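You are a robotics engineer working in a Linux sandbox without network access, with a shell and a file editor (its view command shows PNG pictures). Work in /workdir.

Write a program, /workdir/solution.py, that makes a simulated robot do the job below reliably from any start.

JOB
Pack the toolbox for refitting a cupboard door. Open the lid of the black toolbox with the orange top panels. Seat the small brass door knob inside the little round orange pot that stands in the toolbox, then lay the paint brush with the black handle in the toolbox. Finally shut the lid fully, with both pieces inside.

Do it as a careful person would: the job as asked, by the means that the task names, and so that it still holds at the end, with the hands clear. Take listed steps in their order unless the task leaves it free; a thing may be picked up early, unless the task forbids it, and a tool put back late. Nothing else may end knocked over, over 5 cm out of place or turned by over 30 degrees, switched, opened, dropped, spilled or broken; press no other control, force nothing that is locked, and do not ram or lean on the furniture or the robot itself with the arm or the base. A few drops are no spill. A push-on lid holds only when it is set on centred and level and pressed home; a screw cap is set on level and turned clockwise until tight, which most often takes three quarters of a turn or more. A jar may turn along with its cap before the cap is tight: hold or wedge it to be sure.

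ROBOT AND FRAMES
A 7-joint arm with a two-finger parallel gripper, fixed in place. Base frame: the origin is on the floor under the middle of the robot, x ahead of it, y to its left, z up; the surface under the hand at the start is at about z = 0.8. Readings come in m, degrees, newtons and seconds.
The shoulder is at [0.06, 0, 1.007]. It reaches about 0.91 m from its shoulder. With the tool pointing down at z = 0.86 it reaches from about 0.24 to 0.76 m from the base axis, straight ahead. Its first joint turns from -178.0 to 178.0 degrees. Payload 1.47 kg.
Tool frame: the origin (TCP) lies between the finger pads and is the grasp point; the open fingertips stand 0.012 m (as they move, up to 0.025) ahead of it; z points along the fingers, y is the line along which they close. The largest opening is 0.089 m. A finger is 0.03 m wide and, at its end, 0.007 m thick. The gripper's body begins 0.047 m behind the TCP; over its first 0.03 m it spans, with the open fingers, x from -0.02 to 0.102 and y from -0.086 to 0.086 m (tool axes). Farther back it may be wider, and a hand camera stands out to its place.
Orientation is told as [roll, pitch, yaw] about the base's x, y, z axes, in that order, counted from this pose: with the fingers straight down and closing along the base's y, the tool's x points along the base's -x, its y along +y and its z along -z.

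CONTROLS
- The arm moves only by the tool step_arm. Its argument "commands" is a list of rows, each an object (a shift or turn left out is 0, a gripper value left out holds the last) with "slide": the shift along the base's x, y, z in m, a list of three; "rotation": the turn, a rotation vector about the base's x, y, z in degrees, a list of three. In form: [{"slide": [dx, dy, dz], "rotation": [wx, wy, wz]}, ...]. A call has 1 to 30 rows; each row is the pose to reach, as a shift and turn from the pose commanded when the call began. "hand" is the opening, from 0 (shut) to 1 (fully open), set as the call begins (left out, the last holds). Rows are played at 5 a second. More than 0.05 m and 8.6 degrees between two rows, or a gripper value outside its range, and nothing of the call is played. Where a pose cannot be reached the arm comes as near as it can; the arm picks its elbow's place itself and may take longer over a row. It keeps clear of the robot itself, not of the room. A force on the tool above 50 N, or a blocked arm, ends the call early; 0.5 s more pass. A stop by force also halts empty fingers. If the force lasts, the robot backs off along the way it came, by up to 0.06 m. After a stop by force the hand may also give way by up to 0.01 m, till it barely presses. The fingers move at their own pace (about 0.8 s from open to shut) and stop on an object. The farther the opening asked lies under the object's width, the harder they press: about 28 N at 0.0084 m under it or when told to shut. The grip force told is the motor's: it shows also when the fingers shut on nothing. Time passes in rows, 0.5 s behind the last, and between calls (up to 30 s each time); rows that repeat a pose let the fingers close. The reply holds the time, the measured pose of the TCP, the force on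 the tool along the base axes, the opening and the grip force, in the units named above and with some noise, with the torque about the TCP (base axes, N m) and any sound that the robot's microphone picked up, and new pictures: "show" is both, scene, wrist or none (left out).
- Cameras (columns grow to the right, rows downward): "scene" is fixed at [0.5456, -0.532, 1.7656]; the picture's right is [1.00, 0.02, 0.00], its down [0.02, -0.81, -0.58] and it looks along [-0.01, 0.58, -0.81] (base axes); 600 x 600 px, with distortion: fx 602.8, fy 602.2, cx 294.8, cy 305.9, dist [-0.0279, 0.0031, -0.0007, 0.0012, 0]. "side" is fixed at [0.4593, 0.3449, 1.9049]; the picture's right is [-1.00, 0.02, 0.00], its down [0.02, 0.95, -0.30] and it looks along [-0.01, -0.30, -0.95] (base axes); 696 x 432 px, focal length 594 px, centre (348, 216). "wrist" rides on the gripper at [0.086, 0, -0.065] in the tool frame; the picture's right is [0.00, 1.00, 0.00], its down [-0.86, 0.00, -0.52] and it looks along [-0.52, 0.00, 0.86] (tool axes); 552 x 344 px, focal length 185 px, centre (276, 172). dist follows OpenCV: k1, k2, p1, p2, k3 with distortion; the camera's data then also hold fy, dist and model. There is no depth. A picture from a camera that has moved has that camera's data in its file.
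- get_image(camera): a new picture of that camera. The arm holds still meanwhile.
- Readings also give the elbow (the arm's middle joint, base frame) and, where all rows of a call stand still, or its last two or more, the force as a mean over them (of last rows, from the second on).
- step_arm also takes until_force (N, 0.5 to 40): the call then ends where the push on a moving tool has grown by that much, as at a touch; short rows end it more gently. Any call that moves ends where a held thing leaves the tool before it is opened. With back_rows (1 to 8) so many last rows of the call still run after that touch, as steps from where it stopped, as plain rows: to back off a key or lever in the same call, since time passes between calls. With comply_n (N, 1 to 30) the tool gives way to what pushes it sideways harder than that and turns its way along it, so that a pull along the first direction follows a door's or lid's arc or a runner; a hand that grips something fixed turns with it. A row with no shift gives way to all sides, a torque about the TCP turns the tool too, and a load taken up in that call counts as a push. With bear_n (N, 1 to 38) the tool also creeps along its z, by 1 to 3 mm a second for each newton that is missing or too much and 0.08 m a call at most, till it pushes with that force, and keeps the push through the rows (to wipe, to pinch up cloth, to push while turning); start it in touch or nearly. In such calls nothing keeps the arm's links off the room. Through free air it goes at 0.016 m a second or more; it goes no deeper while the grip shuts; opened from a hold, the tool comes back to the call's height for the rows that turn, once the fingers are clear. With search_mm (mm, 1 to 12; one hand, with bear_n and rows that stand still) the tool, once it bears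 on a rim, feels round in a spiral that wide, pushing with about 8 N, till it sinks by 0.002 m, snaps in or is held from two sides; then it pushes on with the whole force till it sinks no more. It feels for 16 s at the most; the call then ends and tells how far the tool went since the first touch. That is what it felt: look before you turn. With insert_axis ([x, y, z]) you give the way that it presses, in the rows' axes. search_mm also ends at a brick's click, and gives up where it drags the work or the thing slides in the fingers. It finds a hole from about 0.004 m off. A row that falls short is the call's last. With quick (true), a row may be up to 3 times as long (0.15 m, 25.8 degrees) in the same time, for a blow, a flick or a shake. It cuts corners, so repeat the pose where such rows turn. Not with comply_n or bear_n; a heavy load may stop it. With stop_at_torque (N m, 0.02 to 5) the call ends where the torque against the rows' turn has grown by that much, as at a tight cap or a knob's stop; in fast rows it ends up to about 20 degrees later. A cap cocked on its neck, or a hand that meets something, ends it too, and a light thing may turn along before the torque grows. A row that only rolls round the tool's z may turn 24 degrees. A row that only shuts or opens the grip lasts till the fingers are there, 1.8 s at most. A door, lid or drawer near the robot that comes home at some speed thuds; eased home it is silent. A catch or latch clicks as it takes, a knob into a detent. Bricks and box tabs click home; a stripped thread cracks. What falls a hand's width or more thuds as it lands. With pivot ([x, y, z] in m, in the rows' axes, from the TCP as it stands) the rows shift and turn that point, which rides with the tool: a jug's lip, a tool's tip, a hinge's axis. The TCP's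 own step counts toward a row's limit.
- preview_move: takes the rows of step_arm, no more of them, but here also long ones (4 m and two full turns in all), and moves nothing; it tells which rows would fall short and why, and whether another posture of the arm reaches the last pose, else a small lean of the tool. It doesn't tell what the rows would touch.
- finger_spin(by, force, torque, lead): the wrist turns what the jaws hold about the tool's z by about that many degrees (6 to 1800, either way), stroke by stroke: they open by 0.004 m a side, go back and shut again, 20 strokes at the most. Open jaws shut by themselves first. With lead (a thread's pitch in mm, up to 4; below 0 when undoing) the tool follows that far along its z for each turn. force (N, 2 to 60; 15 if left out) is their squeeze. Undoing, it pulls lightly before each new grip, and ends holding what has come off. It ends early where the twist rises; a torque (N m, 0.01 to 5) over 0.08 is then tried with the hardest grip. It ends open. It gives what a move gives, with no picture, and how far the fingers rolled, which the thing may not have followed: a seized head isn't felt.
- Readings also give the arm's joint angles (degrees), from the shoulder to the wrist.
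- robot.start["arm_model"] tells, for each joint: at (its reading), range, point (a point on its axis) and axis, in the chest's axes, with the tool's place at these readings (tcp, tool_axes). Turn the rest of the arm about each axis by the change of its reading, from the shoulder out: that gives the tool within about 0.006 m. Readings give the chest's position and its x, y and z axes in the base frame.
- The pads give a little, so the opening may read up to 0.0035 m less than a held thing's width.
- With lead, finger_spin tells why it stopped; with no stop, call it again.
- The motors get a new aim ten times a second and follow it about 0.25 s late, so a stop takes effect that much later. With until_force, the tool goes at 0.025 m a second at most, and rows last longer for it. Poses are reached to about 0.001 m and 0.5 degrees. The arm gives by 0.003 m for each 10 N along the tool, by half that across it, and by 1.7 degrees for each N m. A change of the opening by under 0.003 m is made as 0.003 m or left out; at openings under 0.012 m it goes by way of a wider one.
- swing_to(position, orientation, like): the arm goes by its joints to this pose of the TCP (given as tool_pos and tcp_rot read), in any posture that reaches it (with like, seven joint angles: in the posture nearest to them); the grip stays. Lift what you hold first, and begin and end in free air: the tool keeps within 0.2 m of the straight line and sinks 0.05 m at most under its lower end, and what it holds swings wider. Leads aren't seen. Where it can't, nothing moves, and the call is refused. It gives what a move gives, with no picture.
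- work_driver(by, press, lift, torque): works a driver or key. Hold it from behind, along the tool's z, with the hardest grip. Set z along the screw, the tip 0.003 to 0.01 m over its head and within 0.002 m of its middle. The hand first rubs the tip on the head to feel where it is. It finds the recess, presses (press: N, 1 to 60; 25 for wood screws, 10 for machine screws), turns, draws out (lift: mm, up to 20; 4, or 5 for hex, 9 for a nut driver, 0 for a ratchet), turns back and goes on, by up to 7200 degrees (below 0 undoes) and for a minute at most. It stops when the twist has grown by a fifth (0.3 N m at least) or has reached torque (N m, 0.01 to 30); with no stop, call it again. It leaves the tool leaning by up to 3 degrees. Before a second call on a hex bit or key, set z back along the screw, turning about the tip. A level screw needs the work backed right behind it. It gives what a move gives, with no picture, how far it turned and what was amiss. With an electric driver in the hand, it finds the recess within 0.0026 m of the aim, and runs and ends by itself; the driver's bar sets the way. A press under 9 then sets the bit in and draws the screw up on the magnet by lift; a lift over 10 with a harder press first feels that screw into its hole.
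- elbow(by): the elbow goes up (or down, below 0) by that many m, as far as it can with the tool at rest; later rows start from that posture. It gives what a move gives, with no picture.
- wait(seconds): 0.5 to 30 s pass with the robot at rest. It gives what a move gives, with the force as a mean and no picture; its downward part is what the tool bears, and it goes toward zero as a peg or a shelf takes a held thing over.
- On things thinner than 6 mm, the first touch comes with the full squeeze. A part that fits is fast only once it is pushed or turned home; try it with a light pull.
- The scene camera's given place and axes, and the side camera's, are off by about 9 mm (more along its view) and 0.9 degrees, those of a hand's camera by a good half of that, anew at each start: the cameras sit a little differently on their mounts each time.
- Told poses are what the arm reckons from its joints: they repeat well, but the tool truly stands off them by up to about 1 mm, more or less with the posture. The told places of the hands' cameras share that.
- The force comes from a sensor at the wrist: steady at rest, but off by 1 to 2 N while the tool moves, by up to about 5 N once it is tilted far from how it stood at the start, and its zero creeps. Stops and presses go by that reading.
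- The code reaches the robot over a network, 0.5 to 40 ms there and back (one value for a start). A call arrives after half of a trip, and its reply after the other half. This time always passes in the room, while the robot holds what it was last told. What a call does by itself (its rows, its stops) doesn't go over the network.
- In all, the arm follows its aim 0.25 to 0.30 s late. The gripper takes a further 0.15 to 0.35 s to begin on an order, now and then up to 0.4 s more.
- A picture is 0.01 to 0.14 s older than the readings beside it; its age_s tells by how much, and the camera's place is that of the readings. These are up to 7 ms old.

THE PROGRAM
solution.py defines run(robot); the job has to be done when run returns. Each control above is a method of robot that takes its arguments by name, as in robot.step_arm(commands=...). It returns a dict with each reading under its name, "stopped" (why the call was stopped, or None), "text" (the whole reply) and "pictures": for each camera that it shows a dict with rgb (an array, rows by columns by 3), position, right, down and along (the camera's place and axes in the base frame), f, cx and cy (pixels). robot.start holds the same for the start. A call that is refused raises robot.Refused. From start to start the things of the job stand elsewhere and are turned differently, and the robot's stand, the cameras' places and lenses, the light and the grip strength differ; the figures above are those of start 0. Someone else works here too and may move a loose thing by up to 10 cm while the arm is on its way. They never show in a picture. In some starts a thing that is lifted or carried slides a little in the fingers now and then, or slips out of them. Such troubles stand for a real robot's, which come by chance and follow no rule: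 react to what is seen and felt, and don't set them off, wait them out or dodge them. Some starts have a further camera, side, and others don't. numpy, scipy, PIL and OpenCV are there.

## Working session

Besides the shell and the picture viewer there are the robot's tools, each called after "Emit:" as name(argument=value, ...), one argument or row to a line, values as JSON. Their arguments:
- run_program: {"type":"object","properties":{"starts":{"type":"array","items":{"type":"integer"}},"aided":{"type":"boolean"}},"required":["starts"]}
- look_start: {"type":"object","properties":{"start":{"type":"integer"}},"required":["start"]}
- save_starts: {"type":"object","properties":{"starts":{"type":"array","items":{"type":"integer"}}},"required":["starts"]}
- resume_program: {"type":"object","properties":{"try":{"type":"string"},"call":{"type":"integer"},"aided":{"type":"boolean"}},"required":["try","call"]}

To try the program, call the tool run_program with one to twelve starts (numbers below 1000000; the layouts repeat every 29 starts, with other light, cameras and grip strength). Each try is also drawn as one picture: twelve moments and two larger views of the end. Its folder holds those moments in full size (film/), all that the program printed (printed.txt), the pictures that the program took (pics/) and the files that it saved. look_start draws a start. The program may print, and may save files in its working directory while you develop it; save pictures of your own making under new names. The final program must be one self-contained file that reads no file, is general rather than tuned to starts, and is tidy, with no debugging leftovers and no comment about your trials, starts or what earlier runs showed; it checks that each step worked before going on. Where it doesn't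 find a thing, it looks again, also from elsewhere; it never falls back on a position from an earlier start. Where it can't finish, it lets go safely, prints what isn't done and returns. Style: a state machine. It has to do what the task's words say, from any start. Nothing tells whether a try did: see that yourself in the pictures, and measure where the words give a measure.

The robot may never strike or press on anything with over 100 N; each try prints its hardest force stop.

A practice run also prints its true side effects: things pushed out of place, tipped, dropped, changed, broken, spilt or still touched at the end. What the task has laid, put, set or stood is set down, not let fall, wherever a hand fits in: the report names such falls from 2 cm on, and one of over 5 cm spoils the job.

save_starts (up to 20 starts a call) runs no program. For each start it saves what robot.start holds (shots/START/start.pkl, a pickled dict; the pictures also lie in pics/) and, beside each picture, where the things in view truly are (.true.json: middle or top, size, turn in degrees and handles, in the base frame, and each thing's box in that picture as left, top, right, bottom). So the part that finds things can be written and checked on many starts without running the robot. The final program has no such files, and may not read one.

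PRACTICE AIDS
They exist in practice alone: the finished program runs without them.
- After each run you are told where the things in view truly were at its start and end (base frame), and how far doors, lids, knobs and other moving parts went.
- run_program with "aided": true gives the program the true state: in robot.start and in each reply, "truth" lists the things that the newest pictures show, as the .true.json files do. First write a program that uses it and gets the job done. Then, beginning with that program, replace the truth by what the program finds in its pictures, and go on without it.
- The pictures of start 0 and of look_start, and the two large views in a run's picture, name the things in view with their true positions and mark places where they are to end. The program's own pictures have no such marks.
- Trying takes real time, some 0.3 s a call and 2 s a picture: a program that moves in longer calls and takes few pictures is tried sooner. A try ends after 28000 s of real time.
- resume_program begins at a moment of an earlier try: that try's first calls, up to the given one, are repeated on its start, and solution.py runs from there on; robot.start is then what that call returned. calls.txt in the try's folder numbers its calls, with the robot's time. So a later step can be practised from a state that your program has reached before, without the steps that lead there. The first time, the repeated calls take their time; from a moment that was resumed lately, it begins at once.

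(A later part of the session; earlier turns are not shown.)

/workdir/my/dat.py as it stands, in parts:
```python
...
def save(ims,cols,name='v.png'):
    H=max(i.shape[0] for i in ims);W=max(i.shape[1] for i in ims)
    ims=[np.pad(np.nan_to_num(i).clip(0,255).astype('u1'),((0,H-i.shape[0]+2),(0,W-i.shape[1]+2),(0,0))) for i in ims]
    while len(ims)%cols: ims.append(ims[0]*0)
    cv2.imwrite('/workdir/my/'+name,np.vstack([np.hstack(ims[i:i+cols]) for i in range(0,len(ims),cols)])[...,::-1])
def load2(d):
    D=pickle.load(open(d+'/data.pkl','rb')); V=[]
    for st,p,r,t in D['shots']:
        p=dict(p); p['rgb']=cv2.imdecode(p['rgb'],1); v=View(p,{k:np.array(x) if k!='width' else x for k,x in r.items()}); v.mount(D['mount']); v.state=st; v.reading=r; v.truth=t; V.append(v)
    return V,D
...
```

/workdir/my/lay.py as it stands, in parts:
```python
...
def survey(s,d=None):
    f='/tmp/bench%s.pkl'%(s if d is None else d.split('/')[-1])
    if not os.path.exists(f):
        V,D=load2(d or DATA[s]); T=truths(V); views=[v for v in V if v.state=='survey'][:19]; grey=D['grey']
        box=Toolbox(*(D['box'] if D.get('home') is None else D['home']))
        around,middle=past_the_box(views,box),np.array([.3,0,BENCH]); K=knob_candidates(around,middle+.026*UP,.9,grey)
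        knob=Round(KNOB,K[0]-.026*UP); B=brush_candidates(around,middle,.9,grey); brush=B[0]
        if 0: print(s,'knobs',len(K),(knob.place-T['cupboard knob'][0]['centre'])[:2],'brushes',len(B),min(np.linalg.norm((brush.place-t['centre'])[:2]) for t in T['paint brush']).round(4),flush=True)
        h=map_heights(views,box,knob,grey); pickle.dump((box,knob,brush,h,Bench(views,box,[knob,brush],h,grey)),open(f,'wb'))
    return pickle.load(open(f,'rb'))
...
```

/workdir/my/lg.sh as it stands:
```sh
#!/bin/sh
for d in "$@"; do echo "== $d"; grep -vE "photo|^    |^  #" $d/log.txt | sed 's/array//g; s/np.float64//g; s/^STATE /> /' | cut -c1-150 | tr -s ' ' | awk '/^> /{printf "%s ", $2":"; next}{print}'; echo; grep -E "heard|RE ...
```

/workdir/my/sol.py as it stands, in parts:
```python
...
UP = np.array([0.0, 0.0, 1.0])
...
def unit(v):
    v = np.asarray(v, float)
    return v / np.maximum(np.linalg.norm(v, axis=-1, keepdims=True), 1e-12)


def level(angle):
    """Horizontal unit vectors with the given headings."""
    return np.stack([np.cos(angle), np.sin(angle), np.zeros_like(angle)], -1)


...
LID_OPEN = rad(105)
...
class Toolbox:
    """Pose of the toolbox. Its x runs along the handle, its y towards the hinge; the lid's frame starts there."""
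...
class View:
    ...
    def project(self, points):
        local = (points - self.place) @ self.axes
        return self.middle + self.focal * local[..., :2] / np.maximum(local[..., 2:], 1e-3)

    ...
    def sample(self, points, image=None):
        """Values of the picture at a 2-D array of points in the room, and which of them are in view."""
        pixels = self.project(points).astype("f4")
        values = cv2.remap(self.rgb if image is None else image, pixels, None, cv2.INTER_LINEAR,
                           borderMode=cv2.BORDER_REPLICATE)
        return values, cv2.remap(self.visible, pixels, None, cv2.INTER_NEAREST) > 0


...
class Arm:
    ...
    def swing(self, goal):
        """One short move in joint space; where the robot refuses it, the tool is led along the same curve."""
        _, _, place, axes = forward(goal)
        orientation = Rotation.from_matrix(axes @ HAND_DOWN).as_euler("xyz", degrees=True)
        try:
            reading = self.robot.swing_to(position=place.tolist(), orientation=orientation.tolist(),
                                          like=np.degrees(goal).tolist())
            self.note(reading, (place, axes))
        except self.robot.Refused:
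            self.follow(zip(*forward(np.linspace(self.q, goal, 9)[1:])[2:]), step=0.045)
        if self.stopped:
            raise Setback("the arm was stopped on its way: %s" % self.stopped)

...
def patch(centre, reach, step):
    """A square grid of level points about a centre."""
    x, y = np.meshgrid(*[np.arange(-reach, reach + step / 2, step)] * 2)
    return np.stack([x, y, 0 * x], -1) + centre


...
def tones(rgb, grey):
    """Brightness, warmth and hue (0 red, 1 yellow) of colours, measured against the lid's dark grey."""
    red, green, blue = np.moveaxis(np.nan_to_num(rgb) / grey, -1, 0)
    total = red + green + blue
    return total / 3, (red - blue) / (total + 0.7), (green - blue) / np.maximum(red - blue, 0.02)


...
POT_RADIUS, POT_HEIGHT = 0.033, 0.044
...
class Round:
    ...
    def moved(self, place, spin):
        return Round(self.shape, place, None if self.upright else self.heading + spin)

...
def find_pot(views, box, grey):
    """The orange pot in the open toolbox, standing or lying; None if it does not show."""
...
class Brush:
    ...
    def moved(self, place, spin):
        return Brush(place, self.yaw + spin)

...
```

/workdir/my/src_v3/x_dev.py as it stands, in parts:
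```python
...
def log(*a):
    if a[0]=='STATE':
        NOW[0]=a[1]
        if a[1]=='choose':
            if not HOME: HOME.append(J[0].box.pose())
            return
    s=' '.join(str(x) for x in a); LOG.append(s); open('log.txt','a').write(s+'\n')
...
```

```bash
cd /workdir/my; sed -i 's/K=knob_candidates(around,middle+.026\*UP,.9,grey)/K=0/; s/knob=Round(KNOB,K\[0\]-.026\*UP)/knob=spot_knob(around,middle,.9,grey)/' lay.py; rm -f /tmp/bench*.pkl
cat > t60.py <<'E'
import glob,re,numpy as np
np.set_printoptions(precision=3,suppress=True)
n=0
for d in sorted(glob.glob('/workdir/runs/01[6-9]_*')+glob.glob('/workdir/runs/02*')):
    try: L=open(d+'/log.txt').read().split('\n')
    except: continue
    n+=1; ev=[]
    for i,l in enumerate(L):
        if l.startswith('SETBACK') and ('hold of' in l or 'not where' in l or 'slipped' in l or 'left the tool' in l):
            prev=[x for x in L[:i] if x.startswith('search')]; nxt=[x for x in L[i:] if x.startswith('search') and 'None' not in x.split(']')[1][:6]]
            f=lambda x:np.array(re.findall(r'array\(\[(.*?)\]',x)[0].split(','),float)[:2] if 'array' in x else None
            a=f(prev[-1]) if prev else None; b=f(nxt[0]) if nxt else None
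            print(d[-13:],l[8:75],a,b,None if a is None or b is None else (np.linalg.norm(a-b).round(3),np.hypot(a[0]-.06,a[1]).round(3),np.hypot(b[0]-.06,b[1]).round(3)))
print(n)
E
python t60.py | sed 's/np.float64//g; s/the arm was stopped on its way: //' | cut -c1-170
```

```text
/019_start158 fetch the brush is not where it was [0.687 0.033] [0.688 0.033] ((0.001), (0.628), (0.629))
/020_start183 stow the knob slipped out of the fingers [0.299 0.328] [0.294 0.379] ((0.051), (0.406), (0.445))
/020_start185 fetch the brush is not where it was [0.804 0.307] [0.804 0.306] ((0.001), (0.805), (0.804))
/020_start185 fetch the brush is not where it was [0.804 0.306] [0.805 0.306] ((0.001), (0.804), (0.805))
/020_start185 fetch the brush is not where it was [0.805 0.306] [0.804 0.306] ((0.001), (0.805), (0.804))
/020_start192 fetch the brush slipped out of the fingers [0.796 0.19 ] [0.799 0.173] ((0.017), (0.76), (0.759))
/020_start193 fetch the brush slipped out of the fingers [0.799 0.287] [0.8   0.287] ((0.001), (0.793), (0.794))
/020_start195 fetch the knob slipped out of the fingers [0.271 0.262] [0.278 0.3  ] ((0.039), (0.336), (0.371))
/022_start134 fetch the fingers did not get hold of the knob [ 0.814 -0.21 ] [ 0.886 -0.17 ] ((0.082), (0.783), (0.843))
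/022_start134 fetch the fingers did not get hold of the knob [ 0.886 -0.172] [ 0.888 -0.171] ((0.002), (0.844), (0.845))
/022_start134 fetch the fingers did not get hold of the knob [ 0.888 -0.171] [ 0.887 -0.173] ((0.002), (0.845), (0.845))
/022_start134 fetch the fingers did not get hold of the knob [ 0.887 -0.173] [ 0.886 -0.172] ((0.001), (0.845), (0.844))
/022_start134 fetch the fingers did not get hold of the knob [ 0.886 -0.172] [ 0.887 -0.173] ((0.001), (0.844), (0.845))
/022_start134 fetch the fingers did not get hold of the knob [ 0.887 -0.173] [ 0.886 -0.171] ((0.002), (0.845), (0.844))
/022_start134 fetch the fingers did not get hold of the knob [ 0.886 -0.171] [ 0.887 -0.172] ((0.001), (0.844), (0.845))
/022_start134 fetch the fingers did not get hold of the knob [ 0.887 -0.172] [ 0.886 -0.174] ((0.002), (0.845), (0.844))
/022_start134 fetch the fingers did not get hold of the knob [ 0.886 -0.174] [ 0.604 -0.163] ((0.282), (0.844), (0.568))
s/024_start44 fetch the knob slipped out of the fingers [ 0.786 -0.241] [ 0.767 -0.235] ((0.02), (0.765), (0.745))
s/024_start45 fetch the knob slipped out of the fingers [ 0.886 -0.214] [ 0.823 -0.161] ((0.082), (0.853), (0.78))
s/024_start45 fetch the fingers did not get hold of the knob [ 0.509 -0.113] [ 0.837 -0.145] ((0.33), (0.463), (0.79))
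s/024_start91 fetch the fingers did not get hold of the knob [0.373 0.296] [0.44 0.23] ((0.094), (0.431), (0.444))
s/024_start93 fetch the knob slipped out of the fingers [ 0.798 -0.222] [ 0.751 -0.173] ((0.068), (0.771), (0.712))
s/024_start93 stow the held thing left the tool;  [ 0.724 -0.266] [ 0.69  -0.147] ((0.124), (0.715), (0.647))
s/024_start93 fetch the fingers did not get hold of the knob [ 0.69  -0.147] [ 0.692 -0.145] ((0.003), (0.647), (0.648))
s/024_start93 fetch the knob is not where it was [ 0.692 -0.145] [ 0.693 -0.145] ((0.001), (0.648), (0.649))
s/024_start93 fetch the fingers did not get hold of the knob [ 0.693 -0.145] [ 0.702 -0.14 ] ((0.01), (0.649), (0.657))
s/024_start93 fetch the fingers did not get hold of the knob [ 0.702 -0.14 ] [ 0.694 -0.146] ((0.01), (0.657), (0.651))
s/024_start93 fetch the fingers did not get hold of the knob [ 0.694 -0.146] [ 0.693 -0.145] ((0.001), (0.651), (0.649))
s/024_start93 fetch the fingers did not get hold of the knob [ 0.693 -0.145] [ 0.647 -0.084] ((0.076), (0.649), (0.593))
s/024_start94 fetch the knob slipped out of the fingers [ 0.813 -0.299] [ 0.763 -0.234] ((0.082), (0.81), (0.741))
s/024_start97 fetch the knob slipped out of the fingers [ 0.863 -0.026] [ 0.828 -0.058] ((0.047), (0.803), (0.77))
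s/024_start97 fetch the knob slipped out of the fingers [ 0.651 -0.216] [ 0.687 -0.231] ((0.039), (0.629), (0.668))
/026_start223 fetch the fingers did not get hold of the knob [ 0.892 -0.176] [ 0.913 -0.236] ((0.064), (0.85), (0.885))
/026_start223 stow the held thing left the tool;  [ 0.568 -0.079] [ 0.561 -0.164] ((0.085), (0.514), (0.527))
/026_start223 fetch the fingers did not get hold of the brush [ 0.557 -0.167] [ 0.558 -0.167] ((0.001), (0.524), (0.525))
/026_start223 fetch the fingers did not get hold of the brush [ 0.558 -0.167] [ 0.559 -0.167] ((0.001), (0.525), (0.526))
/026_start227 fetch the fingers did not get hold of the knob [0.259 0.251] [0.32  0.297] ((0.076), (0.32), (0.395))
/027_start212 fetch the knob slipped out of the fingers [0.297 0.321] [0.297 0.357] ((0.036), (0.399), (0.429))
/027_start214 park the held thing left the tool;  [ 0.913 -0.186] [ 0.812 -0.013] ((0.2), (0.873), (0.752))
/027_start214 fetch the brush is not where it was [0.804 0.306] [0.803 0.307] ((0.001), (0.804), (0.804))
/027_start216 fetch the knob slipped out of the fingers [ 0.292 -0.308] [ 0.29  -0.305] ((0.004), (0.386), (0.382))
/027_start219 fetch the fingers did not get hold of the knob [ 0.886 -0.213] [ 0.956 -0.22 ] ((0.07), (0.853), (0.923))
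72
```

Emit:
run_program(
  starts=[232,233,234,237,240,244,245,249,251,252,253,254],
  aided=true,
)

```text
start 232: the program ran to its end; ended at 295 s after 196 calls; force stops 0; side effects: none; picture: runs/028_start232/film.png
truly, at the start (base frame, m): toolbox lid middle [0.685, -0.025, 0.935], turned to -0.0 degrees (shut 0.0, open 105.0); cupboard knob middle [0.334, 0.272, 0.817], turned 109.0 degrees; paint brush middle [0.455, -0.041, 0.808], turned -88.0 degrees; toolbox middle [0.685, -0.025, 0.857], turned -90.0 degrees; stirring stick middle [0.34, 0.105, 0.803], turned -109.0 degrees; stirring stick middle [0.304, 0.117, 0.803], turned -109.0 degrees; stirring stick middle [0.268, 0.129, 0.803], turned -107.0 degrees
truly, at the end (base frame, m): toolbox lid middle [0.685, -0.024, 0.935], turned to -0.0 degrees (shut 0.0, open 105.0); cupboard knob middle [0.681, -0.154, 0.827], turned -161.0 degrees; paint brush middle [0.734, 0.028, 0.814], turned 82.0 degrees; toolbox middle [0.685, -0.024, 0.857], turned -90.0 degrees; paint brush middle [0.522, -0.052, 0.808], turned -94.0 degrees; paper strip middle [0.495, -0.031, 0.8], its own corners [[0.565, 0.138, 0.8], [0.43, 0.14, 0.8], [0.425, -0.2, 0.8], [0.56, -0.202, 0.8]], 100% lying open; ultrasonic bath start button middle [0.77, 0.313, 0.881], slid to -0.0 (shut 0.0, open 0.004)
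truly, parts that move: toolbox lid turns from 0 (shut) to 105 (open) degrees: -0 at the start, -0 to 105 on the way, -0 at the end; ultrasonic bath start button slides from 0 (shut) to 4 (open) mm: -0 at the start, -0 to -0 on the way, -0 at the end; fuse tester switch turns from 0 (shut) to 56 (open) degrees: -0 at the start, -0 to -0 on the way, -0 at the end
The toolbox is packed and shut.
703 s real, 295 sim

start 233: the program ran to its end; ended at 313 s after 208 calls; force stops 0; side effects: none; picture: runs/028_start233/film.png
truly, at the start (base frame, m): toolbox lid middle [0.798, -0.053, 0.935], turned to -0.0 degrees (shut 0.0, open 105.0); cupboard knob middle [0.373, 0.373, 0.817], turned 18.0 degrees; paint brush middle [0.455, -0.041, 0.808], turned -88.0 degrees; toolbox middle [0.798, -0.053, 0.857], turned 90.0 degrees
truly, at the end (base frame, m): toolbox lid middle [0.797, -0.056, 0.935], turned to -0.0 degrees (shut 0.0, open 105.0); cupboard knob middle [0.801, 0.07, 0.827], turned 1.0 degrees; paint brush middle [0.74, -0.034, 0.814], turned -89.0 degrees; toolbox middle [0.796, -0.056, 0.857], turned 92.0 degrees; ultrasonic bath start button middle [0.77, 0.313, 0.881], slid to -0.0 (shut 0.0, open 0.004); paint brush middle [0.52, -0.051, 0.808], turned -93.0 degrees; paper strip middle [0.493, -0.03, 0.8], its own corners [[0.561, 0.14, 0.8], [0.426, 0.14, 0.8], [0.425, -0.2, 0.8], [0.56, -0.2, 0.8]], 100% lying open
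truly, parts that move: toolbox lid turns from 0 (shut) to 105 (open) degrees: -0 at the start, -0 to 105 on the way, -0 at the end; ultrasonic bath start button slides from 0 (shut) to 4 (open) mm: -0 at the start, -0 to -0 on the way, -0 at the end; fuse tester switch turns from 0 (shut) to 56 (open) degrees: -0 at the start, -0 to -0 on the way, -0 at the end
fetch: the knob slipped out of the fingers
stow: the arm was stopped on its way: the held thing left the tool; the commanded pose is now the measured one
The toolbox is packed and shut.
711 s real, 313 sim

start 234: the program ran to its end; ended at 262 s after 157 calls; force stops 0; side effects: none; picture: runs/028_start234/film.png
truly, at the start (base frame, m): toolbox lid middle [0.544, -0.104, 0.935], turned to -0.0 degrees (shut 0.0, open 105.0); cupboard knob middle [0.741, 0.47, 0.817], turned -3.0 degrees; paint brush middle [0.459, 0.345, 0.808], turned -178.0 degrees; toolbox middle [0.544, -0.104, 0.857], turned -5.0 degrees
truly, at the end (base frame, m): toolbox lid middle [0.544, -0.105, 0.935], turned to -0.0 degrees (shut 0.0, open 105.0); cupboard knob middle [0.655, -0.092, 0.827], turned -26.0 degrees; paint brush middle [0.49, -0.116, 0.814], turned 160.0 degrees; toolbox middle [0.544, -0.104, 0.857], turned -5.0 degrees; cross screwdriver middle [0.627, -0.118, 0.821], turned -23.0 degrees
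truly, parts that move: toolbox lid turns from 0 (shut) to 105 (open) degrees: -0 at the start, -0 to 105 on the way, -0 at the end; ultrasonic bath start button slides from 0 (shut) to 4 (open) mm: -0 at the start, -0 to -0 on the way, -0 at the end; fuse tester switch turns from 0 (shut) to 56 (open) degrees: -0 at the start, -0 to -0 on the way, -0 at the end; fourth black table door turns from 0 (shut) to 110 (open) degrees: 0 at the start, 0 to 0 on the way, 0 at the end
The toolbox is packed and shut.
597 s real, 262 sim

start 237: the program ran to its end; ended at 300 s after 187 calls; force stops 0; side effects: none; picture: runs/028_start237/film.png
truly, at the start (base frame, m): toolbox lid middle [0.72, 0.047, 0.935], turned to -0.0 degrees (shut 0.0, open 105.0); cupboard knob middle [0.281, 0.301, 0.817], turned -49.0 degrees; paint brush middle [0.445, 0.041, 0.808], turned 93.0 degrees; toolbox middle [0.72, 0.047, 0.857], turned 94.0 degrees; stirring stick middle [0.34, 0.105, 0.803], turned -109.0 degrees; stirring stick middle [0.304, 0.117, 0.803], turned -109.0 degrees; stirring stick middle [0.268, 0.129, 0.803], turned -107.0 degrees; paper sheet middle [0.315, 0.075, 0.8], its own corners [[0.387, 0.192, 0.8], [0.201, 0.153, 0.8], [0.242, -0.043, 0.8], [0.428, -0.003, 0.801]], 100% lying open
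truly, at the end (base frame, m): toolbox lid middle [0.719, 0.05, 0.935], turned to -0.0 degrees (shut 0.0, open 105.0); cupboard knob middle [0.722, 0.184, 0.827], turned -86.0 degrees; paint brush middle [0.672, 0.05, 0.814], turned 99.0 degrees; toolbox middle [0.719, 0.05, 0.857], turned 92.0 degrees; paint brush middle [0.52, -0.051, 0.808], turned -93.0 degrees; paper strip middle [0.493, -0.03, 0.8], its own corners [[0.561, 0.14, 0.8], [0.426, 0.14, 0.8], [0.425, -0.2, 0.8], [0.56, -0.2, 0.8]], 100% lying open; ultrasonic bath start button middle [0.77, 0.313, 0.881], slid to -0.0 (shut 0.0, open 0.004)
truly, parts that move: toolbox lid turns from 0 (shut) to 105 (open) degrees: -0 at the start, -0 to 105 on the way, -0 at the end; ultrasonic bath start button slides from 0 (shut) to 4 (open) mm: -0 at the start, -0 to -0 on the way, -0 at the end; fuse tester switch turns from 0 (shut) to 56 (open) degrees: -0 at the start, -0 to -0 on the way, -0 at the end
The toolbox is packed and shut.
692 s real, 300 sim

start 240: the program ran to its end; ended at 268 s after 170 calls; force stops 0; side effects: none; picture: runs/028_start240/film.png
truly, at the start (base frame, m): toolbox lid middle [0.315, -0.351, 0.935], turned to -0.0 degrees (shut 0.0, open 105.0); cupboard knob middle [0.898, -0.182, 0.817], turned -135.0 degrees; paint brush middle [0.606, -0.114, 0.808], turned 132.0 degrees; toolbox middle [0.315, -0.351, 0.857], turned -167.0 degrees
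truly, at the end (base frame, m): toolbox lid middle [0.315, -0.349, 0.935], turned to -0.0 degrees (shut 0.0, open 105.0); cupboard knob middle [0.194, -0.36, 0.827], turned 129.0 degrees; paint brush middle [0.348, -0.387, 0.814], turned -167.0 degrees; toolbox middle [0.315, -0.349, 0.857], turned -167.0 degrees; paint brush middle [0.515, -0.12, 0.808], turned 132.0 degrees; paper strip middle [0.549, -0.115, 0.8], its own corners [[0.62, -0.284, 0.8], [0.716, -0.189, 0.8], [0.477, 0.053, 0.8], [0.381, -0.042, 0.8]], 100% lying open; ultrasonic bath start button middle [0.596, -0.554, 0.881], slid to -0.0 (shut 0.0, open 0.004)
truly, parts that move: toolbox lid turns from 0 (shut) to 105 (open) degrees: -0 at the start, -0 to 105 on the way, -0 at the end; ultrasonic bath start button slides from 0 (shut) to 4 (open) mm: -0 at the start, -0 to -0 on the way, -0 at the end
The toolbox is packed and shut.
649 s real, 268 sim

start 244: the program ran to its end; ended at 275 s after 179 calls; force stops 0; side effects: none; picture: runs/028_start244/film.png
truly, at the start (base frame, m): toolbox lid middle [0.731, -0.072, 0.935], turned to -0.0 degrees (shut 0.0, open 105.0); cupboard knob middle [0.404, 0.161, 0.817], turned -138.0 degrees; paint brush middle [0.446, -0.179, 0.808], turned -87.0 degrees; toolbox middle [0.731, -0.072, 0.857], turned 100.0 degrees; stirring stick middle [0.34, 0.005, 0.803], turned -109.0 degrees; stirring stick middle [0.304, 0.017, 0.803], turned -109.0 degrees; paper sheet middle [0.315, -0.025, 0.8], its own corners [[0.387, 0.092, 0.8], [0.201, 0.053, 0.8], [0.242, -0.143, 0.8], [0.428, -0.103, 0.801]], 100% lying open; stirring stick middle [0.268, 0.029, 0.803], turned -107.0 degrees
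truly, at the end (base frame, m): toolbox lid middle [0.729, -0.073, 0.935], turned to -0.0 degrees (shut 0.0, open 105.0); cupboard knob middle [0.715, 0.054, 0.827], turned -178.0 degrees; paint brush middle [0.669, -0.055, 0.814], turned -83.0 degrees; toolbox middle [0.729, -0.073, 0.857], turned 97.0 degrees; ultrasonic bath start button middle [0.77, 0.213, 0.881], slid to -0.0 (shut 0.0, open 0.004); paint brush middle [0.523, -0.153, 0.808], turned -94.0 degrees; paper strip middle [0.496, -0.131, 0.8], its own corners [[0.567, 0.037, 0.8], [0.432, 0.04, 0.8], [0.425, -0.3, 0.8], [0.56, -0.303, 0.8]], 100% lying open; ultrasonic bath middle [0.78, 0.295, 0.855], turned -90.0 degrees
truly, parts that move: toolbox lid turns from 0 (shut) to 105 (open) degrees: -0 at the start, -0 to 105 on the way, -0 at the end; ultrasonic bath start button slides from 0 (shut) to 4 (open) mm: -0 at the start, -0 to -0 on the way, -0 at the end; fuse tester switch turns from 0 (shut) to 56 (open) degrees: -0 at the start, -0 to -0 on the way, -0 at the end
The toolbox is packed and shut.
620 s real, 275 sim

start 245: the program ran to its end; ended at 250 s after 146 calls; force stops 0; side effects: none; picture: runs/028_start245/film.png
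truly, at the start (base frame, m): toolbox lid middle [0.456, -0.256, 0.935], turned to -0.0 degrees (shut 0.0, open 105.0); cupboard knob middle [0.838, -0.188, 0.817], turned 172.0 degrees; back box middle [0.499, -0.373, 0.828], turned -158.0 degrees; paint brush middle [0.687, 0.033, 0.808], turned -41.0 degrees; toolbox middle [0.456, -0.255, 0.857], turned -68.0 degrees; cross screwdriver middle [0.429, -0.191, 0.821], turned -68.0 degrees
truly, at the end (base frame, m): toolbox lid middle [0.456, -0.256, 0.935], turned to -0.0 degrees (shut 0.0, open 105.0); cupboard knob middle [0.506, -0.376, 0.827], turned -91.0 degrees; back box middle [0.501, -0.373, 0.828], turned -158.0 degrees; paint brush middle [0.49, -0.214, 0.814], turned 106.0 degrees; toolbox middle [0.457, -0.255, 0.857], turned -68.0 degrees; cross screwdriver middle [0.43, -0.191, 0.821], turned -68.0 degrees; paint brush middle [0.657, -0.049, 0.808], turned 132.0 degrees
truly, parts that move: toolbox lid turns from 0 (shut) to 105 (open) degrees: -0 at the start, -0 to 105 on the way, -0 at the end; ultrasonic bath start button slides from 0 (shut) to 4 (open) mm: -0 at the start, -0 to -0 on the way, -0 at the end
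The toolbox is packed and shut.
596 s real, 250 sim

start 249: the program ran to its end; ended at 285 s after 179 calls; force stops 0; side effects: none; picture: runs/028_start249/film.png
truly, at the start (base frame, m): toolbox lid middle [0.495, 0.003, 0.935], turned to -0.0 degrees (shut 0.0, open 105.0); cupboard knob middle [0.814, 0.458, 0.817], turned 165.0 degrees; paint brush middle [0.459, 0.345, 0.808], turned -178.0 degrees; toolbox middle [0.495, 0.003, 0.857], turned -97.0 degrees
truly, at the end (base frame, m): toolbox lid middle [0.496, -0.001, 0.935], turned to -0.0 degrees (shut 0.0, open 105.0); cupboard knob middle [0.478, -0.115, 0.827], turned 13.0 degrees; paint brush middle [0.457, 0.033, 0.814], turned 88.0 degrees; toolbox middle [0.496, -0.001, 0.857], turned -99.0 degrees
truly, parts that move: toolbox lid turns from 0 (shut) to 105 (open) degrees: -0 at the start, -0 to 105 on the way, -0 at the end; ultrasonic bath start button slides from 0 (shut) to 4 (open) mm: -0 at the start, -0 to -0 on the way, -0 at the end
The toolbox is packed and shut.
682 s real, 284 sim

start 251: the program ran to its end; ended at 306 s after 166 calls; force stops 0; side effects: none; picture: runs/028_start251/film.png
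truly, at the start (base frame, m): toolbox lid middle [0.513, 0.119, 0.935], turned to -0.0 degrees (shut 0.0, open 105.0); cupboard knob middle [0.819, -0.157, 0.817], turned -163.0 degrees; paint brush middle [0.799, 0.287, 0.808], turned -85.0 degrees; toolbox middle [0.513, 0.119, 0.857], turned 84.0 degrees
truly, at the end (base frame, m): toolbox lid middle [0.513, 0.119, 0.935], turned to -0.0 degrees (shut 0.0, open 105.0); cupboard knob middle [0.533, 0.239, 0.827], turned -24.0 degrees; paint brush middle [0.458, 0.073, 0.814], turned -102.0 degrees; toolbox middle [0.513, 0.119, 0.857], turned 84.0 degrees; ultrasonic bath start button middle [0.48, -0.163, 0.881], slid to -0.0 (shut 0.0, open 0.004); ultrasonic bath middle [0.47, -0.245, 0.855], turned 90.0 degrees; paint brush middle [0.73, 0.201, 0.808], turned 87.0 degrees
truly, parts that move: toolbox lid turns from 0 (shut) to 105 (open) degrees: -0 at the start, -0 to 105 on the way, -0 at the end; ultrasonic bath start button slides from 0 (shut) to 4 (open) mm: -0 at the start, -0 to -0 on the way, -0 at the end; hot air station switch turns from 0 (shut) to 56 (open) degrees: -0 at the start, -0 to -0 on the way, -0 at the end; hot air station heat dial turns from 0 (shut) to 180 (open) degrees: 0 at the start, 0 to 0 on the way, 0 at the end; fuse tester switch turns from 0 (shut) to 56 (open) degrees: -0 at the start, -0 to -0 on the way, -0 at the end
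stow: the brush did not come down where it should
The toolbox is packed and shut.
719 s real, 306 sim

start 252: the program ran to its end; ended at 232 s after 136 calls; force stops 0; side effects: none; picture: runs/028_start252/film.png
truly, at the start (base frame, m): toolbox lid middle [0.321, -0.355, 0.935], turned to -0.0 degrees (shut 0.0, open 105.0); cupboard knob middle [0.894, -0.178, 0.817], turned -130.0 degrees; paint brush middle [0.569, -0.08, 0.808], turned 137.0 degrees; toolbox middle [0.32, -0.356, 0.857], turned 119.0 degrees
truly, at the end (base frame, m): toolbox lid middle [0.32, -0.356, 0.935], turned to -0.0 degrees (shut 0.0, open 105.0); cupboard knob middle [0.273, -0.233, 0.827], turned 151.0 degrees; paint brush middle [0.293, -0.398, 0.814], turned 119.0 degrees; toolbox middle [0.32, -0.356, 0.857], turned 119.0 degrees; paint brush middle [0.515, -0.12, 0.808], turned 132.0 degrees; paper strip middle [0.549, -0.115, 0.8], its own corners [[0.621, -0.283, 0.8], [0.717, -0.188, 0.8], [0.476, 0.053, 0.8], [0.381, -0.043, 0.8]], 100% lying open
truly, parts that move: toolbox lid turns from 0 (shut) to 105 (open) degrees: -0 at the start, -0 to 105 on the way, -0 at the end; ultrasonic bath start button slides from 0 (shut) to 4 (open) mm: -0 at the start, -0 to -0 on the way, -0 at the end
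The toolbox is packed and shut.
548 s real, 232 sim

start 253: the program ran to its end; ended at 276 s after 187 calls; force stops 0; side effects: none; picture: runs/028_start253/film.png
truly, at the start (base frame, m): toolbox lid middle [0.754, -0.003, 0.935], turned to -0.0 degrees (shut 0.0, open 105.0); cupboard knob middle [0.269, 0.261, 0.817], turned -33.0 degrees; paint brush middle [0.446, 0.044, 0.808], turned 96.0 degrees; toolbox middle [0.754, -0.003, 0.857], turned -103.0 degrees; paint kettle middle [0.317, -0.12, 0.843], turned 180.0 degrees; paint brush middle [0.52, -0.051, 0.808], turned -93.0 degrees; paper strip middle [0.493, -0.03, 0.8], its own corners [[0.561, 0.14, 0.8], [0.426, 0.14, 0.8], [0.425, -0.2, 0.8], [0.56, -0.2, 0.8]], 100% lying open
truly, at the end (base frame, m): toolbox lid middle [0.753, -0.002, 0.935], turned to -0.0 degrees (shut 0.0, open 105.0); cupboard knob middle [0.724, -0.127, 0.827], turned -129.0 degrees; paint brush middle [0.711, 0.034, 0.814], turned 86.0 degrees; toolbox middle [0.754, -0.002, 0.857], turned -101.0 degrees; paint brush middle [0.52, -0.051, 0.808], turned -93.0 degrees; paper strip middle [0.493, -0.03, 0.8], its own corners [[0.561, 0.14, 0.8], [0.426, 0.14, 0.8], [0.425, -0.2, 0.8], [0.56, -0.2, 0.8]], 100% lying open
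truly, parts that move: toolbox lid turns from 0 (shut) to 105 (open) degrees: -0 at the start, -0 to 105 on the way, -0 at the end; ultrasonic bath start button slides from 0 (shut) to 4 (open) mm: -0 at the start, -0 to -0 on the way, -0 at the end
The toolbox is packed and shut.
691 s real, 276 sim

start 254: the program ran to its end; ended at 224 s after 132 calls; force stops 0; side effects: none; picture: runs/028_start254/film.png
truly, at the start (base frame, m): toolbox lid middle [0.334, -0.263, 0.935], turned to -0.0 degrees (shut 0.0, open 105.0); cupboard knob middle [0.944, -0.12, 0.817], turned -64.0 degrees; paint brush middle [0.604, -0.045, 0.808], turned 137.0 degrees; toolbox middle [0.334, -0.264, 0.857], turned 176.0 degrees
truly, at the end (base frame, m): toolbox lid middle [0.334, -0.263, 0.935], turned to -0.0 degrees (shut 0.0, open 105.0); cupboard knob middle [0.212, -0.247, 0.827], turned 102.0 degrees; paint brush middle [0.355, -0.308, 0.814], turned -10.0 degrees; toolbox middle [0.334, -0.264, 0.857], turned 176.0 degrees
truly, parts that move: toolbox lid turns from 0 (shut) to 105 (open) degrees: -0 at the start, -0 to 105 on the way, -0 at the end; ultrasonic bath start button slides from 0 (shut) to 4 (open) mm: -0 at the start, -0 to -0 on the way, -0 at the end
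The toolbox is packed and shut.
530 s real, 224 sim
```

```bash
cd /workdir/my; ./lg.sh /workdir/runs/028_start234 | tail -22; grep -B8 -A14 SETBACK /workdir/runs/028_start251/log.txt | cut -c1-190; python - <<'E'
from dat import *
V,D=load2('/workdir/runs/028_start234')
for i,v in enumerate(V):
    t=[(t['name'][:8],t['centre'],t.get('turn',t.get('yaw')),t.get('tilt')) for t in v.truth if t['name'] in('cross screwdriver','back box')]
    if t: print(i,v.state,t)
ims=[v.rgb for v in V if v.state=='inspect']
save([ims[0],ims[1],ims[-2],ims[-1]],2)
E
```

```text
direct the brush 0.0
open_lid: grip [ 0. 0. 15. 0. 0.] off 2.0
inspect: pot [0.115 0.063 0.806] False share 8.366253e-05 brush False
fetch_pot: hollow [(0.019867705636455846), (0.037678094651909425)] -153.94928294326337
stow: stow None the pot [14.243 44. ] cost 2.1
short of place [ 0.001 -0. -0. ]
inspect: pot [0.123 0.029 0.806] True share 1.6704745e-18 brush False
fetch: search the knob [0.744 0.474 0.8 ] (([0.745, 0.472, 0.8 ]), None)
pick the knob [0.736 0.463 0.842] pitch/roll [42. 0.] cost 0.9 [-0. -0.004 0. ]
stow: stow None the knob [30. 0.] cost 0.7
short of place [ 0.001 0.001 -0.003]
inspect: pot [0.12 0.025 0.806] True share 1.0 brush False
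fetch: search the brush [0.459 0.345 0.8 ] (([0.46 , 0.345, 0.8 ]), None)
pick the brush [0.499 0.346 0.828] pitch/roll [-10. 0.] cost 0.1 1 [0. 0. 0.]
stow: stow None the brush [-0.05 -0.016 2.88 ] [-10. 0.] cost 0.1
short of place [-0. -0. 0.]
inspect: pot [0.118 0.025 0.806] True share 1.0 brush True
shut_lid: grip [ 0. 0. 15. 0. 0.] off 1.0
locate_box: located (([ 0., -0., -0.]), (0.08607393089963918))
finish: 
  #79 swing_to REFUSED it found no way there; nothing moved
  #150 t254 step_arm 30 {'until_force': 22} [ 0.537 -0.134  0.989] w0.0156 F [-0.1  3.4  0.1]  heard: thud
  #117 t213 step_arm 1 {'hand': 0.0} [ 0.612 -0.299  0.832] w0.0204 F [-0.9  0.7  2. ] 
  #118 t215 step_arm 6 {} [ 0.617 -0.304  0.92 ] w0.0200 F [-1.   0.5 -1.8] 
STATE stow
stow None the brush [-0.025  0.048  3.019] [ 9.7 14. ] cost 0.7
  #123 t230 step_arm 4 {'until_force': 8} [0.477 0.136 0.876] w0.0200 F [-0.2  0.6 -1.5] 
  #124 t231 step_arm 13 {'until_force': 4} [0.476 0.136 0.868] w0.0200 F [ 0.1  0.1 -1.4] stopped in row 5: the force on the tool changed by as much as was asked; the commanded pose now lies
  #125 t233 wait 0 {'seconds': 0.8} [0.477 0.136 0.868] w0.0200 F [ 0.2  0.  -1.4] 
short of place [-0.     0.     0.026]
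SETBACK stow the brush did not come down where it should
STATE recover
  #126 t234 wait 0 {'seconds': 0.8} [0.477 0.136 0.868] w0.0200 F [ 0.3  0.2 -1.5] 
  #127 t236 step_arm 8 {} [0.476 0.136 0.987] w0.0200 F [-0.1  0.5 -1.6] 
STATE inspect
  #129 photo 34
  #131 photo 35
  #133 photo 36
  #135 photo 37
pot [ 0.125 -0.002  0.806] True share 1.0 brush False
STATE stow
stow None the brush [-0.05   0.048  3.019] [ 9.7 14. ] cost 0.5
  #138 t255 step_arm 4 {'until_force': 8} [0.474 0.112 0.877] w0.0200 F [ 0.   0.2 -1.4] 
  #139 t258 step_arm 13 {'until_force': 4} [0.474 0.112 0.843] w0.0200 F [-0.5  0.   0.1] stopped in row 13: the force on the tool changed by as much as was asked; the commanded pose now lie
  #140 t260 wait 0 {'seconds': 0.8} [0.474 0.112 0.843] w0.0200 F [-0.3  0.1  0.2] 
10 survey [('cross sc', [0.626, -0.117, 0.821], -23.0, 22)]
11 survey [('cross sc', [0.626, -0.117, 0.821], -23.0, 22)]
15 survey [('cross sc', [0.626, -0.117, 0.821], -23.0, 22)]
16 survey [('cross sc', [0.626, -0.117, 0.821], -23.0, 22)]
19 survey [('cross sc', [0.626, -0.117, 0.821], -23.0, 22)]
20 survey [('cross sc', [0.626, -0.117, 0.821], -23.0, 22)]
21 open_lid [('cross sc', [0.626, -0.117, 0.821], -23.0, 22)]
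22 open_lid [('cross sc', [0.627, -0.118, 0.821], -23.0, 22)]
23 inspect [('back box', [0.665, -0.05, 0.838], 102.0, 89), ('cross sc', [0.627, -0.118, 0.821], -23.0, 22)]
24 inspect [('back box', [0.665, -0.05, 0.838], 102.0, 89), ('cross sc', [0.627, -0.118, 0.821], -23.0, 22)]
25 fetch_pot [('back box', [0.665, -0.05, 0.838], 102.0, 89), ('cross sc', [0.627, -0.118, 0.821], -23.0, 22)]
26 fetch_pot [('back box', [0.665, -0.05, 0.838], 102.0, 89), ('cross sc', [0.627, -0.118, 0.821], -23.0, 22)]
27 inspect [('back box', [0.666, -0.087, 0.828], -123.0, 0), ('cross sc', [0.627, -0.118, 0.821], -23.0, 22)]
28 inspect [('back box', [0.666, -0.087, 0.828], -123.0, 0), ('cross sc', [0.627, -0.118, 0.821], -23.0, 22)]
31 stow [('back box', [0.666, -0.087, 0.828], -123.0, 0), ('cross sc', [0.627, -0.118, 0.821], -23.0, 22)]
32 inspect [('back box', [0.663, -0.089, 0.828], -124.0, 0), ('cross sc', [0.627, -0.118, 0.821], -23.0, 22)]
33 inspect [('back box', [0.663, -0.089, 0.828], -124.0, 0), ('cross sc', [0.627, -0.118, 0.821], -23.0, 22)]
36 inspect [('back box', [0.663, -0.089, 0.828], -124.0, 0), ('cross sc', [0.627, -0.118, 0.821], -23.0, 22)]
37 inspect [('back box', [0.663, -0.089, 0.828], -124.0, 0), ('cross sc', [0.627, -0.118, 0.821], -23.0, 22)]
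38 shut_lid [('cross sc', [0.627, -0.118, 0.821], -23.0, 22)]
39 locate_box [('cross sc', [0.627, -0.118, 0.821], -23.0, 22)]
40 locate_box [('cross sc', [0.627, -0.118, 0.821], -23.0, 22)]
```

View /workdir/my/v.png

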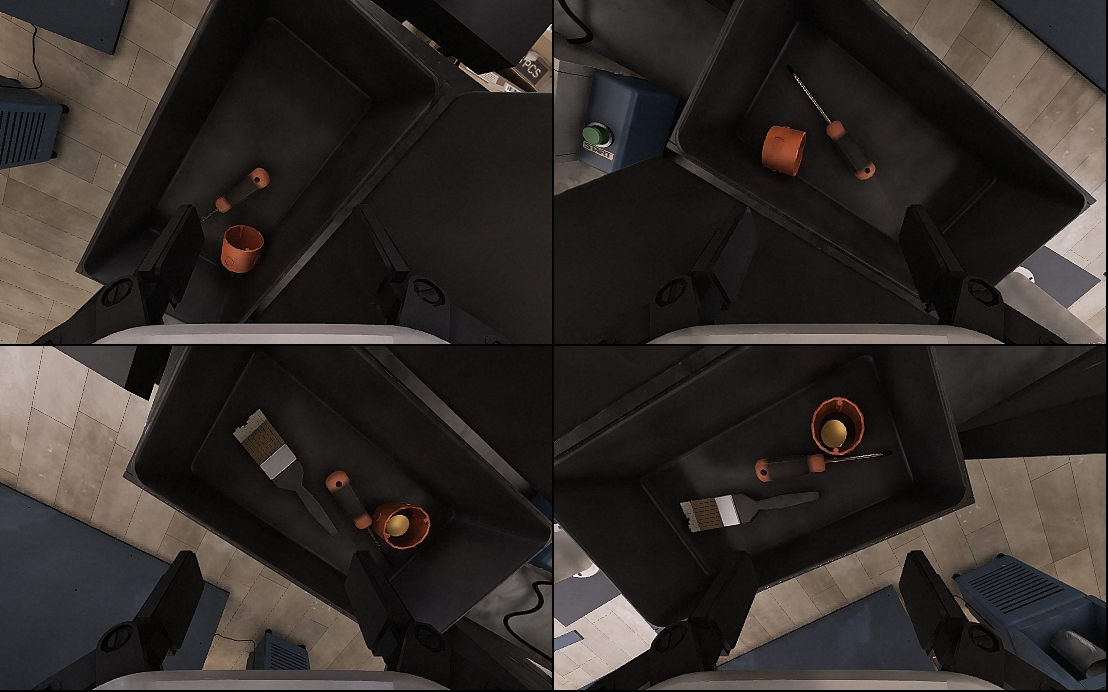

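```bash
cd /workdir/my; grep -H "hollow" /workdir/runs/0*/log.txt | sed 's/np.float64//g' | cut -c14-140; grep -H "heard" /workdir/runs/02[678]*/log.txt | sed 's/stopped in row.*heard/.. heard/' | cut -c14-170; python - <<'E'
from dat import *
ims=[]
for d in sorted(glob.glob('/workdir/runs/0[12]*')):
    if int(d.split('start')[1])%29!=2: continue
    try: V,D=load2(d)
    except Exception: continue
    for v in V:
        if v.state=='fetch_pot':
            t=[t for t in v.truth if t['name']=='back box']; 
            if not t: continue
            u=v.project(np.array(t[0]['centre'])).astype(int); R=60
            im=np.pad(v.rgb,((R,R),(R,R),(0,0)))[u[1]:u[1]+2*R,u[0]:u[0]+2*R]; ims.append(cv2.resize(im,None,fx=2,fy=2)*1.5)
save(ims,4)
E
```

```text
/022_start176/log.txt:hollow [(0.7855896949768066), (0.8558144569396973)] -153.64837573325553
/028_start234/log.txt:hollow [(0.019867705636455846), (0.037678094651909425)] -153.94928294326337
/026_start228/log.txt:  #119 t203 step_arm 1 {'hand': 0.303} [ 0.614 -0.169  0.992] w0.0264 F [ 0.5 -0.3  0.9]  heard: thud
/026_start229/log.txt:  #117 t189 step_arm 30 {'until_force': 22} [ 0.84  -0.007  0.987] w0.0160 F [ 0.  -0.9 -2.7]  heard: thud
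/027_start214/log.txt:  #57 t75 swing_to 0 {} [ 0.784 -0.079  0.951] w0.0000 F [ 0.6  0.3 -0.1] the held thing left the tool; the commanded pose is now the m
/027_start230/log.txt:  #79 t133 step_arm 1 {'hand': 0.303} [ 0.08  -0.515  0.988] w0.0267 F [0.2 0.6 0. ]  heard: thud
/027_start231/log.txt:  #128 t219 step_arm 1 {'hand': 0.303} [ 0.615 -0.038  0.992] w0.0264 F [-0.4 -0.1 -0.1]  heard: thud
/028_start234/log.txt:  #150 t254 step_arm 30 {'until_force': 22} [ 0.537 -0.134  0.989] w0.0156 F [-0.1  3.4  0.1]  heard: thud
/028_start253/log.txt:  #147 t233 step_arm 30 {'until_force': 22} [0.793 0.025 0.986] w0.0160 F [ 1.2 -0.7  0.7]  heard: thud
```

View /workdir/my/v.png

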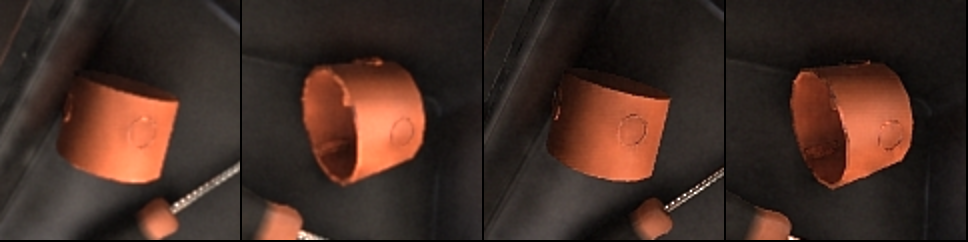

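```bash
cd /workdir/my; cat > t61.py <<'E'
from dat import *
def hol(view,pot,grey):
    across, up, _ = np.moveaxis(patch(0, 0.026, 0.001), -1, 0)
    end = pot.place + POT_RADIUS * UP + POT_HEIGHT / 2 * level(pot.heading)
    colours, seen = view.sample(end + across[..., None] * level(pot.heading + np.pi / 2) + up[..., None] * UP)
    w=tones(colours,grey)[1]
    m=seen & (np.hypot(across, up) < 0.026)&(w>0.05)
    red = np.log(colours[..., 0] + 10)[m]
    facing = max(unit(view.place - end) @ level(pot.heading), 0)
    return facing,(np.subtract(*np.percentile(red, [90, 10])) if len(red)>50 else 0),m.sum()/2120
for d in sorted(glob.glob('/workdir/runs/0[12]*')):
    if int(d.split('start')[1])%29!=2: continue
    try: V,D=load2(d)
    except Exception: continue
    if D.get('grey') is None: continue
    box=Toolbox(*D['box'],LID_OPEN)
    W=[v for v in V if v.state in('inspect','fetch_pot') and any(t['name']=='back box' and t['tilt']>45 for t in v.truth)]
    if not W: continue
    p2=find_pot(W[:2],box,D['grey']); p4=find_pot(W,box,D['grey']); print(d,p2.place,np.degrees(p2.heading),p4.place,np.degrees(p4.heading),[(t['centre'],t.get('turn')) for t in W[0].truth if t['name']=='back box'])
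    for v in W: print('  ',v.state,[np.round(hol(v,p4.moved(p4.place,s),D['grey']),2) for s in (0,np.pi)])
E
python t61.py
```

```text
/workdir/runs/018_start118 [ 0.6629 -0.051   0.806 ] 20.999999999999996 [ 0.6629 -0.051   0.806 ] 20.999999999999996 [([0.665, -0.049, 0.838], None)]
   inspect [array([0.  , 0.69, 1.  ]), array([0.58, 0.6 , 1.  ])]
   inspect [array([0.  , 0.44, 1.  ]), array([0.11, 0.66, 1.  ])]
/workdir/runs/022_start176 [ 0.6633 -0.0493  0.806 ] 20.999999999999996 [ 0.6634 -0.0492  0.806 ] 195.0 [([0.665, -0.049, 0.838], None)]
   inspect [array([0.58, 0.54, 1.  ]), array([0.  , 0.63, 1.  ])]
   inspect [array([0.09, 0.42, 1.  ]), array([0.  , 0.41, 1.  ])]
   fetch_pot [array([0.  , 0.64, 1.  ]), array([0.15, 1.03, 1.  ])]
   fetch_pot [array([0.42, 0.82, 1.  ]), array([0.  , 0.64, 1.  ])]
/workdir/runs/028_start234 [ 0.6646 -0.0513  0.806 ] 198.0 [ 0.6666 -0.0517  0.806 ] 195.0 [([0.665, -0.05, 0.838], None)]
   inspect [array([0.59, 0.5 , 1.  ]), array([0.  , 0.67, 1.  ])]
   inspect [array([0.11, 0.8 , 1.  ]), array([0.  , 0.42, 1.  ])]
   fetch_pot [array([0.  , 0.73, 1.  ]), array([0.14, 0.48, 1.  ])]
   fetch_pot [array([0.41, 0.65, 1.  ]), array([0.  , 0.64, 1.  ])]
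```

```bash
cd /workdir/my; cat hook.py; grep -H -B4 "SETBACK.*\(slipped\|left the tool\)" /workdir/runs/02[0678]*/log.txt | grep -E "step_arm|swing_to" | sed 's/the held thing left.*/LEFT/; s/stopped in.*/STOP/' | cut -c18-140
```

```text
DROPPED=[]
_check=Job.check_hold
def check_hold(self):
    if self.piece is self.knob and self.box.lid and self.knob.fetches==1 and self not in DROPPED:
        DROPPED.append(self); log('HOOK drop'); self.arm.move(self.arm.place,self.arm.axes@turn([0,1,0],rad(-14))); self.arm.set_opening(0.045); self.arm.set_opening(0)
    _check(self)
Job.check_hold=check_hold
_start183/log.txt-  #137 t221 step_arm 3 {'until_force': 6} [0.308 0.327 0.844] w0.0560 F [-0.1  0.6  1.4] 
_start183/log.txt-  #138 t223 step_arm 1 {'hand': 0.0} [0.308 0.327 0.845] w0.0320 F [-0.2  0.5  1.5] 
_start183/log.txt-  #139 t224 step_arm 6 {} [0.327 0.329 0.933] w0.0208 F [-0.6  0.5  1.4] STOP
_start192/log.txt-  #54 t77 step_arm 3 {'until_force': 6} [0.794 0.146 0.833] w0.0337 F [-0.2 -0.6 -0.3] 
_start192/log.txt-  #55 t78 step_arm 1 {'hand': 0.0} [0.794 0.146 0.833] w0.0204 F [-0.1 -0.4  1.4] 
_start192/log.txt-  #56 t80 step_arm 6 {} [0.789 0.134 0.92 ] w0.0000 F [-0.7 -0.4 -0.3] STOP
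_start193/log.txt-  #53 t80 step_arm 3 {'until_force': 6} [0.79  0.311 0.834] w0.0344 F [ 0.3 -0.3  0. ] 
_start193/log.txt-  #54 t81 step_arm 1 {'hand': 0.0} [0.789 0.311 0.837] w0.0212 F [0.  0.3 2.5] 
_start193/log.txt-  #55 t82 step_arm 6 {} [0.784 0.303 0.891] w0.0000 F [0.3 0.1 0.3] STOP
_start195/log.txt-  #101 t139 step_arm 3 {'until_force': 6} [0.275 0.261 0.846] w0.0560 F [ 0.   0.7 -0.6] 
_start195/log.txt-  #102 t141 step_arm 1 {'hand': 0.0} [0.275 0.261 0.846] w0.0320 F [-0.1  0.6  0.1] 
_start195/log.txt-  #103 t142 step_arm 6 {} [0.279 0.26  0.915] w0.0000 F [-0.3  0.9 -0.7] STOP
_start223/log.txt-  #114 t177 step_arm 1 {'hand': 0.0} [ 0.591 -0.101  0.828] w0.0201 F [-0.1  0.  -0.4] 
_start223/log.txt-  #115 t179 step_arm 6 {} [ 0.586 -0.096  0.918] w0.0201 F [-0.2  0.  -1.1] 
_start223/log.txt-  #116 t181 swing_to 0 {} [ 0.54  -0.245  0.966] w0.0000 F [-2.3 -4.5  1.1] LEFT
_start212/log.txt-  #130 t224 step_arm 3 {'until_force': 6} [0.306 0.322 0.845] w0.0556 F [-0.1 -0.3  0.1] 
_start212/log.txt-  #131 t226 step_arm 1 {'hand': 0.0} [0.306 0.321 0.845] w0.0319 F [0.1 0.  0.5] 
_start212/log.txt-  #132 t228 step_arm 6 {} [0.32  0.321 0.913] w0.0000 F [0.  0.2 0.2] STOP
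_start212/log.txt-  #133 t229 step_arm 2 {} [0.325 0.321 0.933] w0.0000 F [-0.1 -0.1 -0.3] 
_start214/log.txt-  #56 t69 step_arm 6 {} [ 0.869 -0.174  0.928] w0.0319 F [ 0.5  0.3 -0.5] 
_start214/log.txt-  #57 t75 swing_to 0 {} [ 0.784 -0.079  0.951] w0.0000 F [ 0.6  0.3 -0.1] LEFT
_start216/log.txt-  #88 t148 step_arm 3 {'until_force': 6} [ 0.293 -0.307  0.846] w0.0559 F [-0.4 -0.1  0. ] 
_start216/log.txt-  #89 t149 step_arm 1 {'hand': 0.0} [ 0.293 -0.307  0.846] w0.0313 F [-0.3  0.   0.2] 
_start216/log.txt-  #90 t151 step_arm 6 {} [ 0.292 -0.307  0.923] w0.0000 F [-0.7  0.4 -0.6] STOP
_start216/log.txt-  #91 t152 step_arm 1 {} [ 0.292 -0.309  0.937] w0.0000 F [-0.4  0.3 -0.3] 
_start233/log.txt-  #97 t139 step_arm 3 {'until_force': 6} [0.373 0.375 0.846] w0.0556 F [ 0.7  0.5 -0.6] 
_start233/log.txt-  #98 t141 step_arm 1 {'hand': 0.0} [0.373 0.375 0.846] w0.0304 F [ 0.7  0.6 -0.4] 
_start233/log.txt-  #99 t142 step_arm 6 {} [0.373 0.378 0.909] w0.0000 F [0.1 0.3 0. ] STOP
_start233/log.txt-  #100 t143 step_arm 2 {} [0.373 0.38  0.936] w0.0000 F [ 0.6  0.2 -0.6] 
_start233/log.txt-  #136 t201 step_arm 1 {'hand': 0.0} [0.452 0.002 0.829] w0.0200 F [ 1.   0.2 -0.7] 
_start233/log.txt-  #137 t203 step_arm 6 {} [0.452 0.015 0.919] w0.0200 F [ 0.2  0.3 -1.7] 
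_start233/log.txt-  #138 t205 swing_to 0 {} [0.394 0.153 0.953] w0.0000 F [ 0.4  0.3 -0.5] LEFT
```

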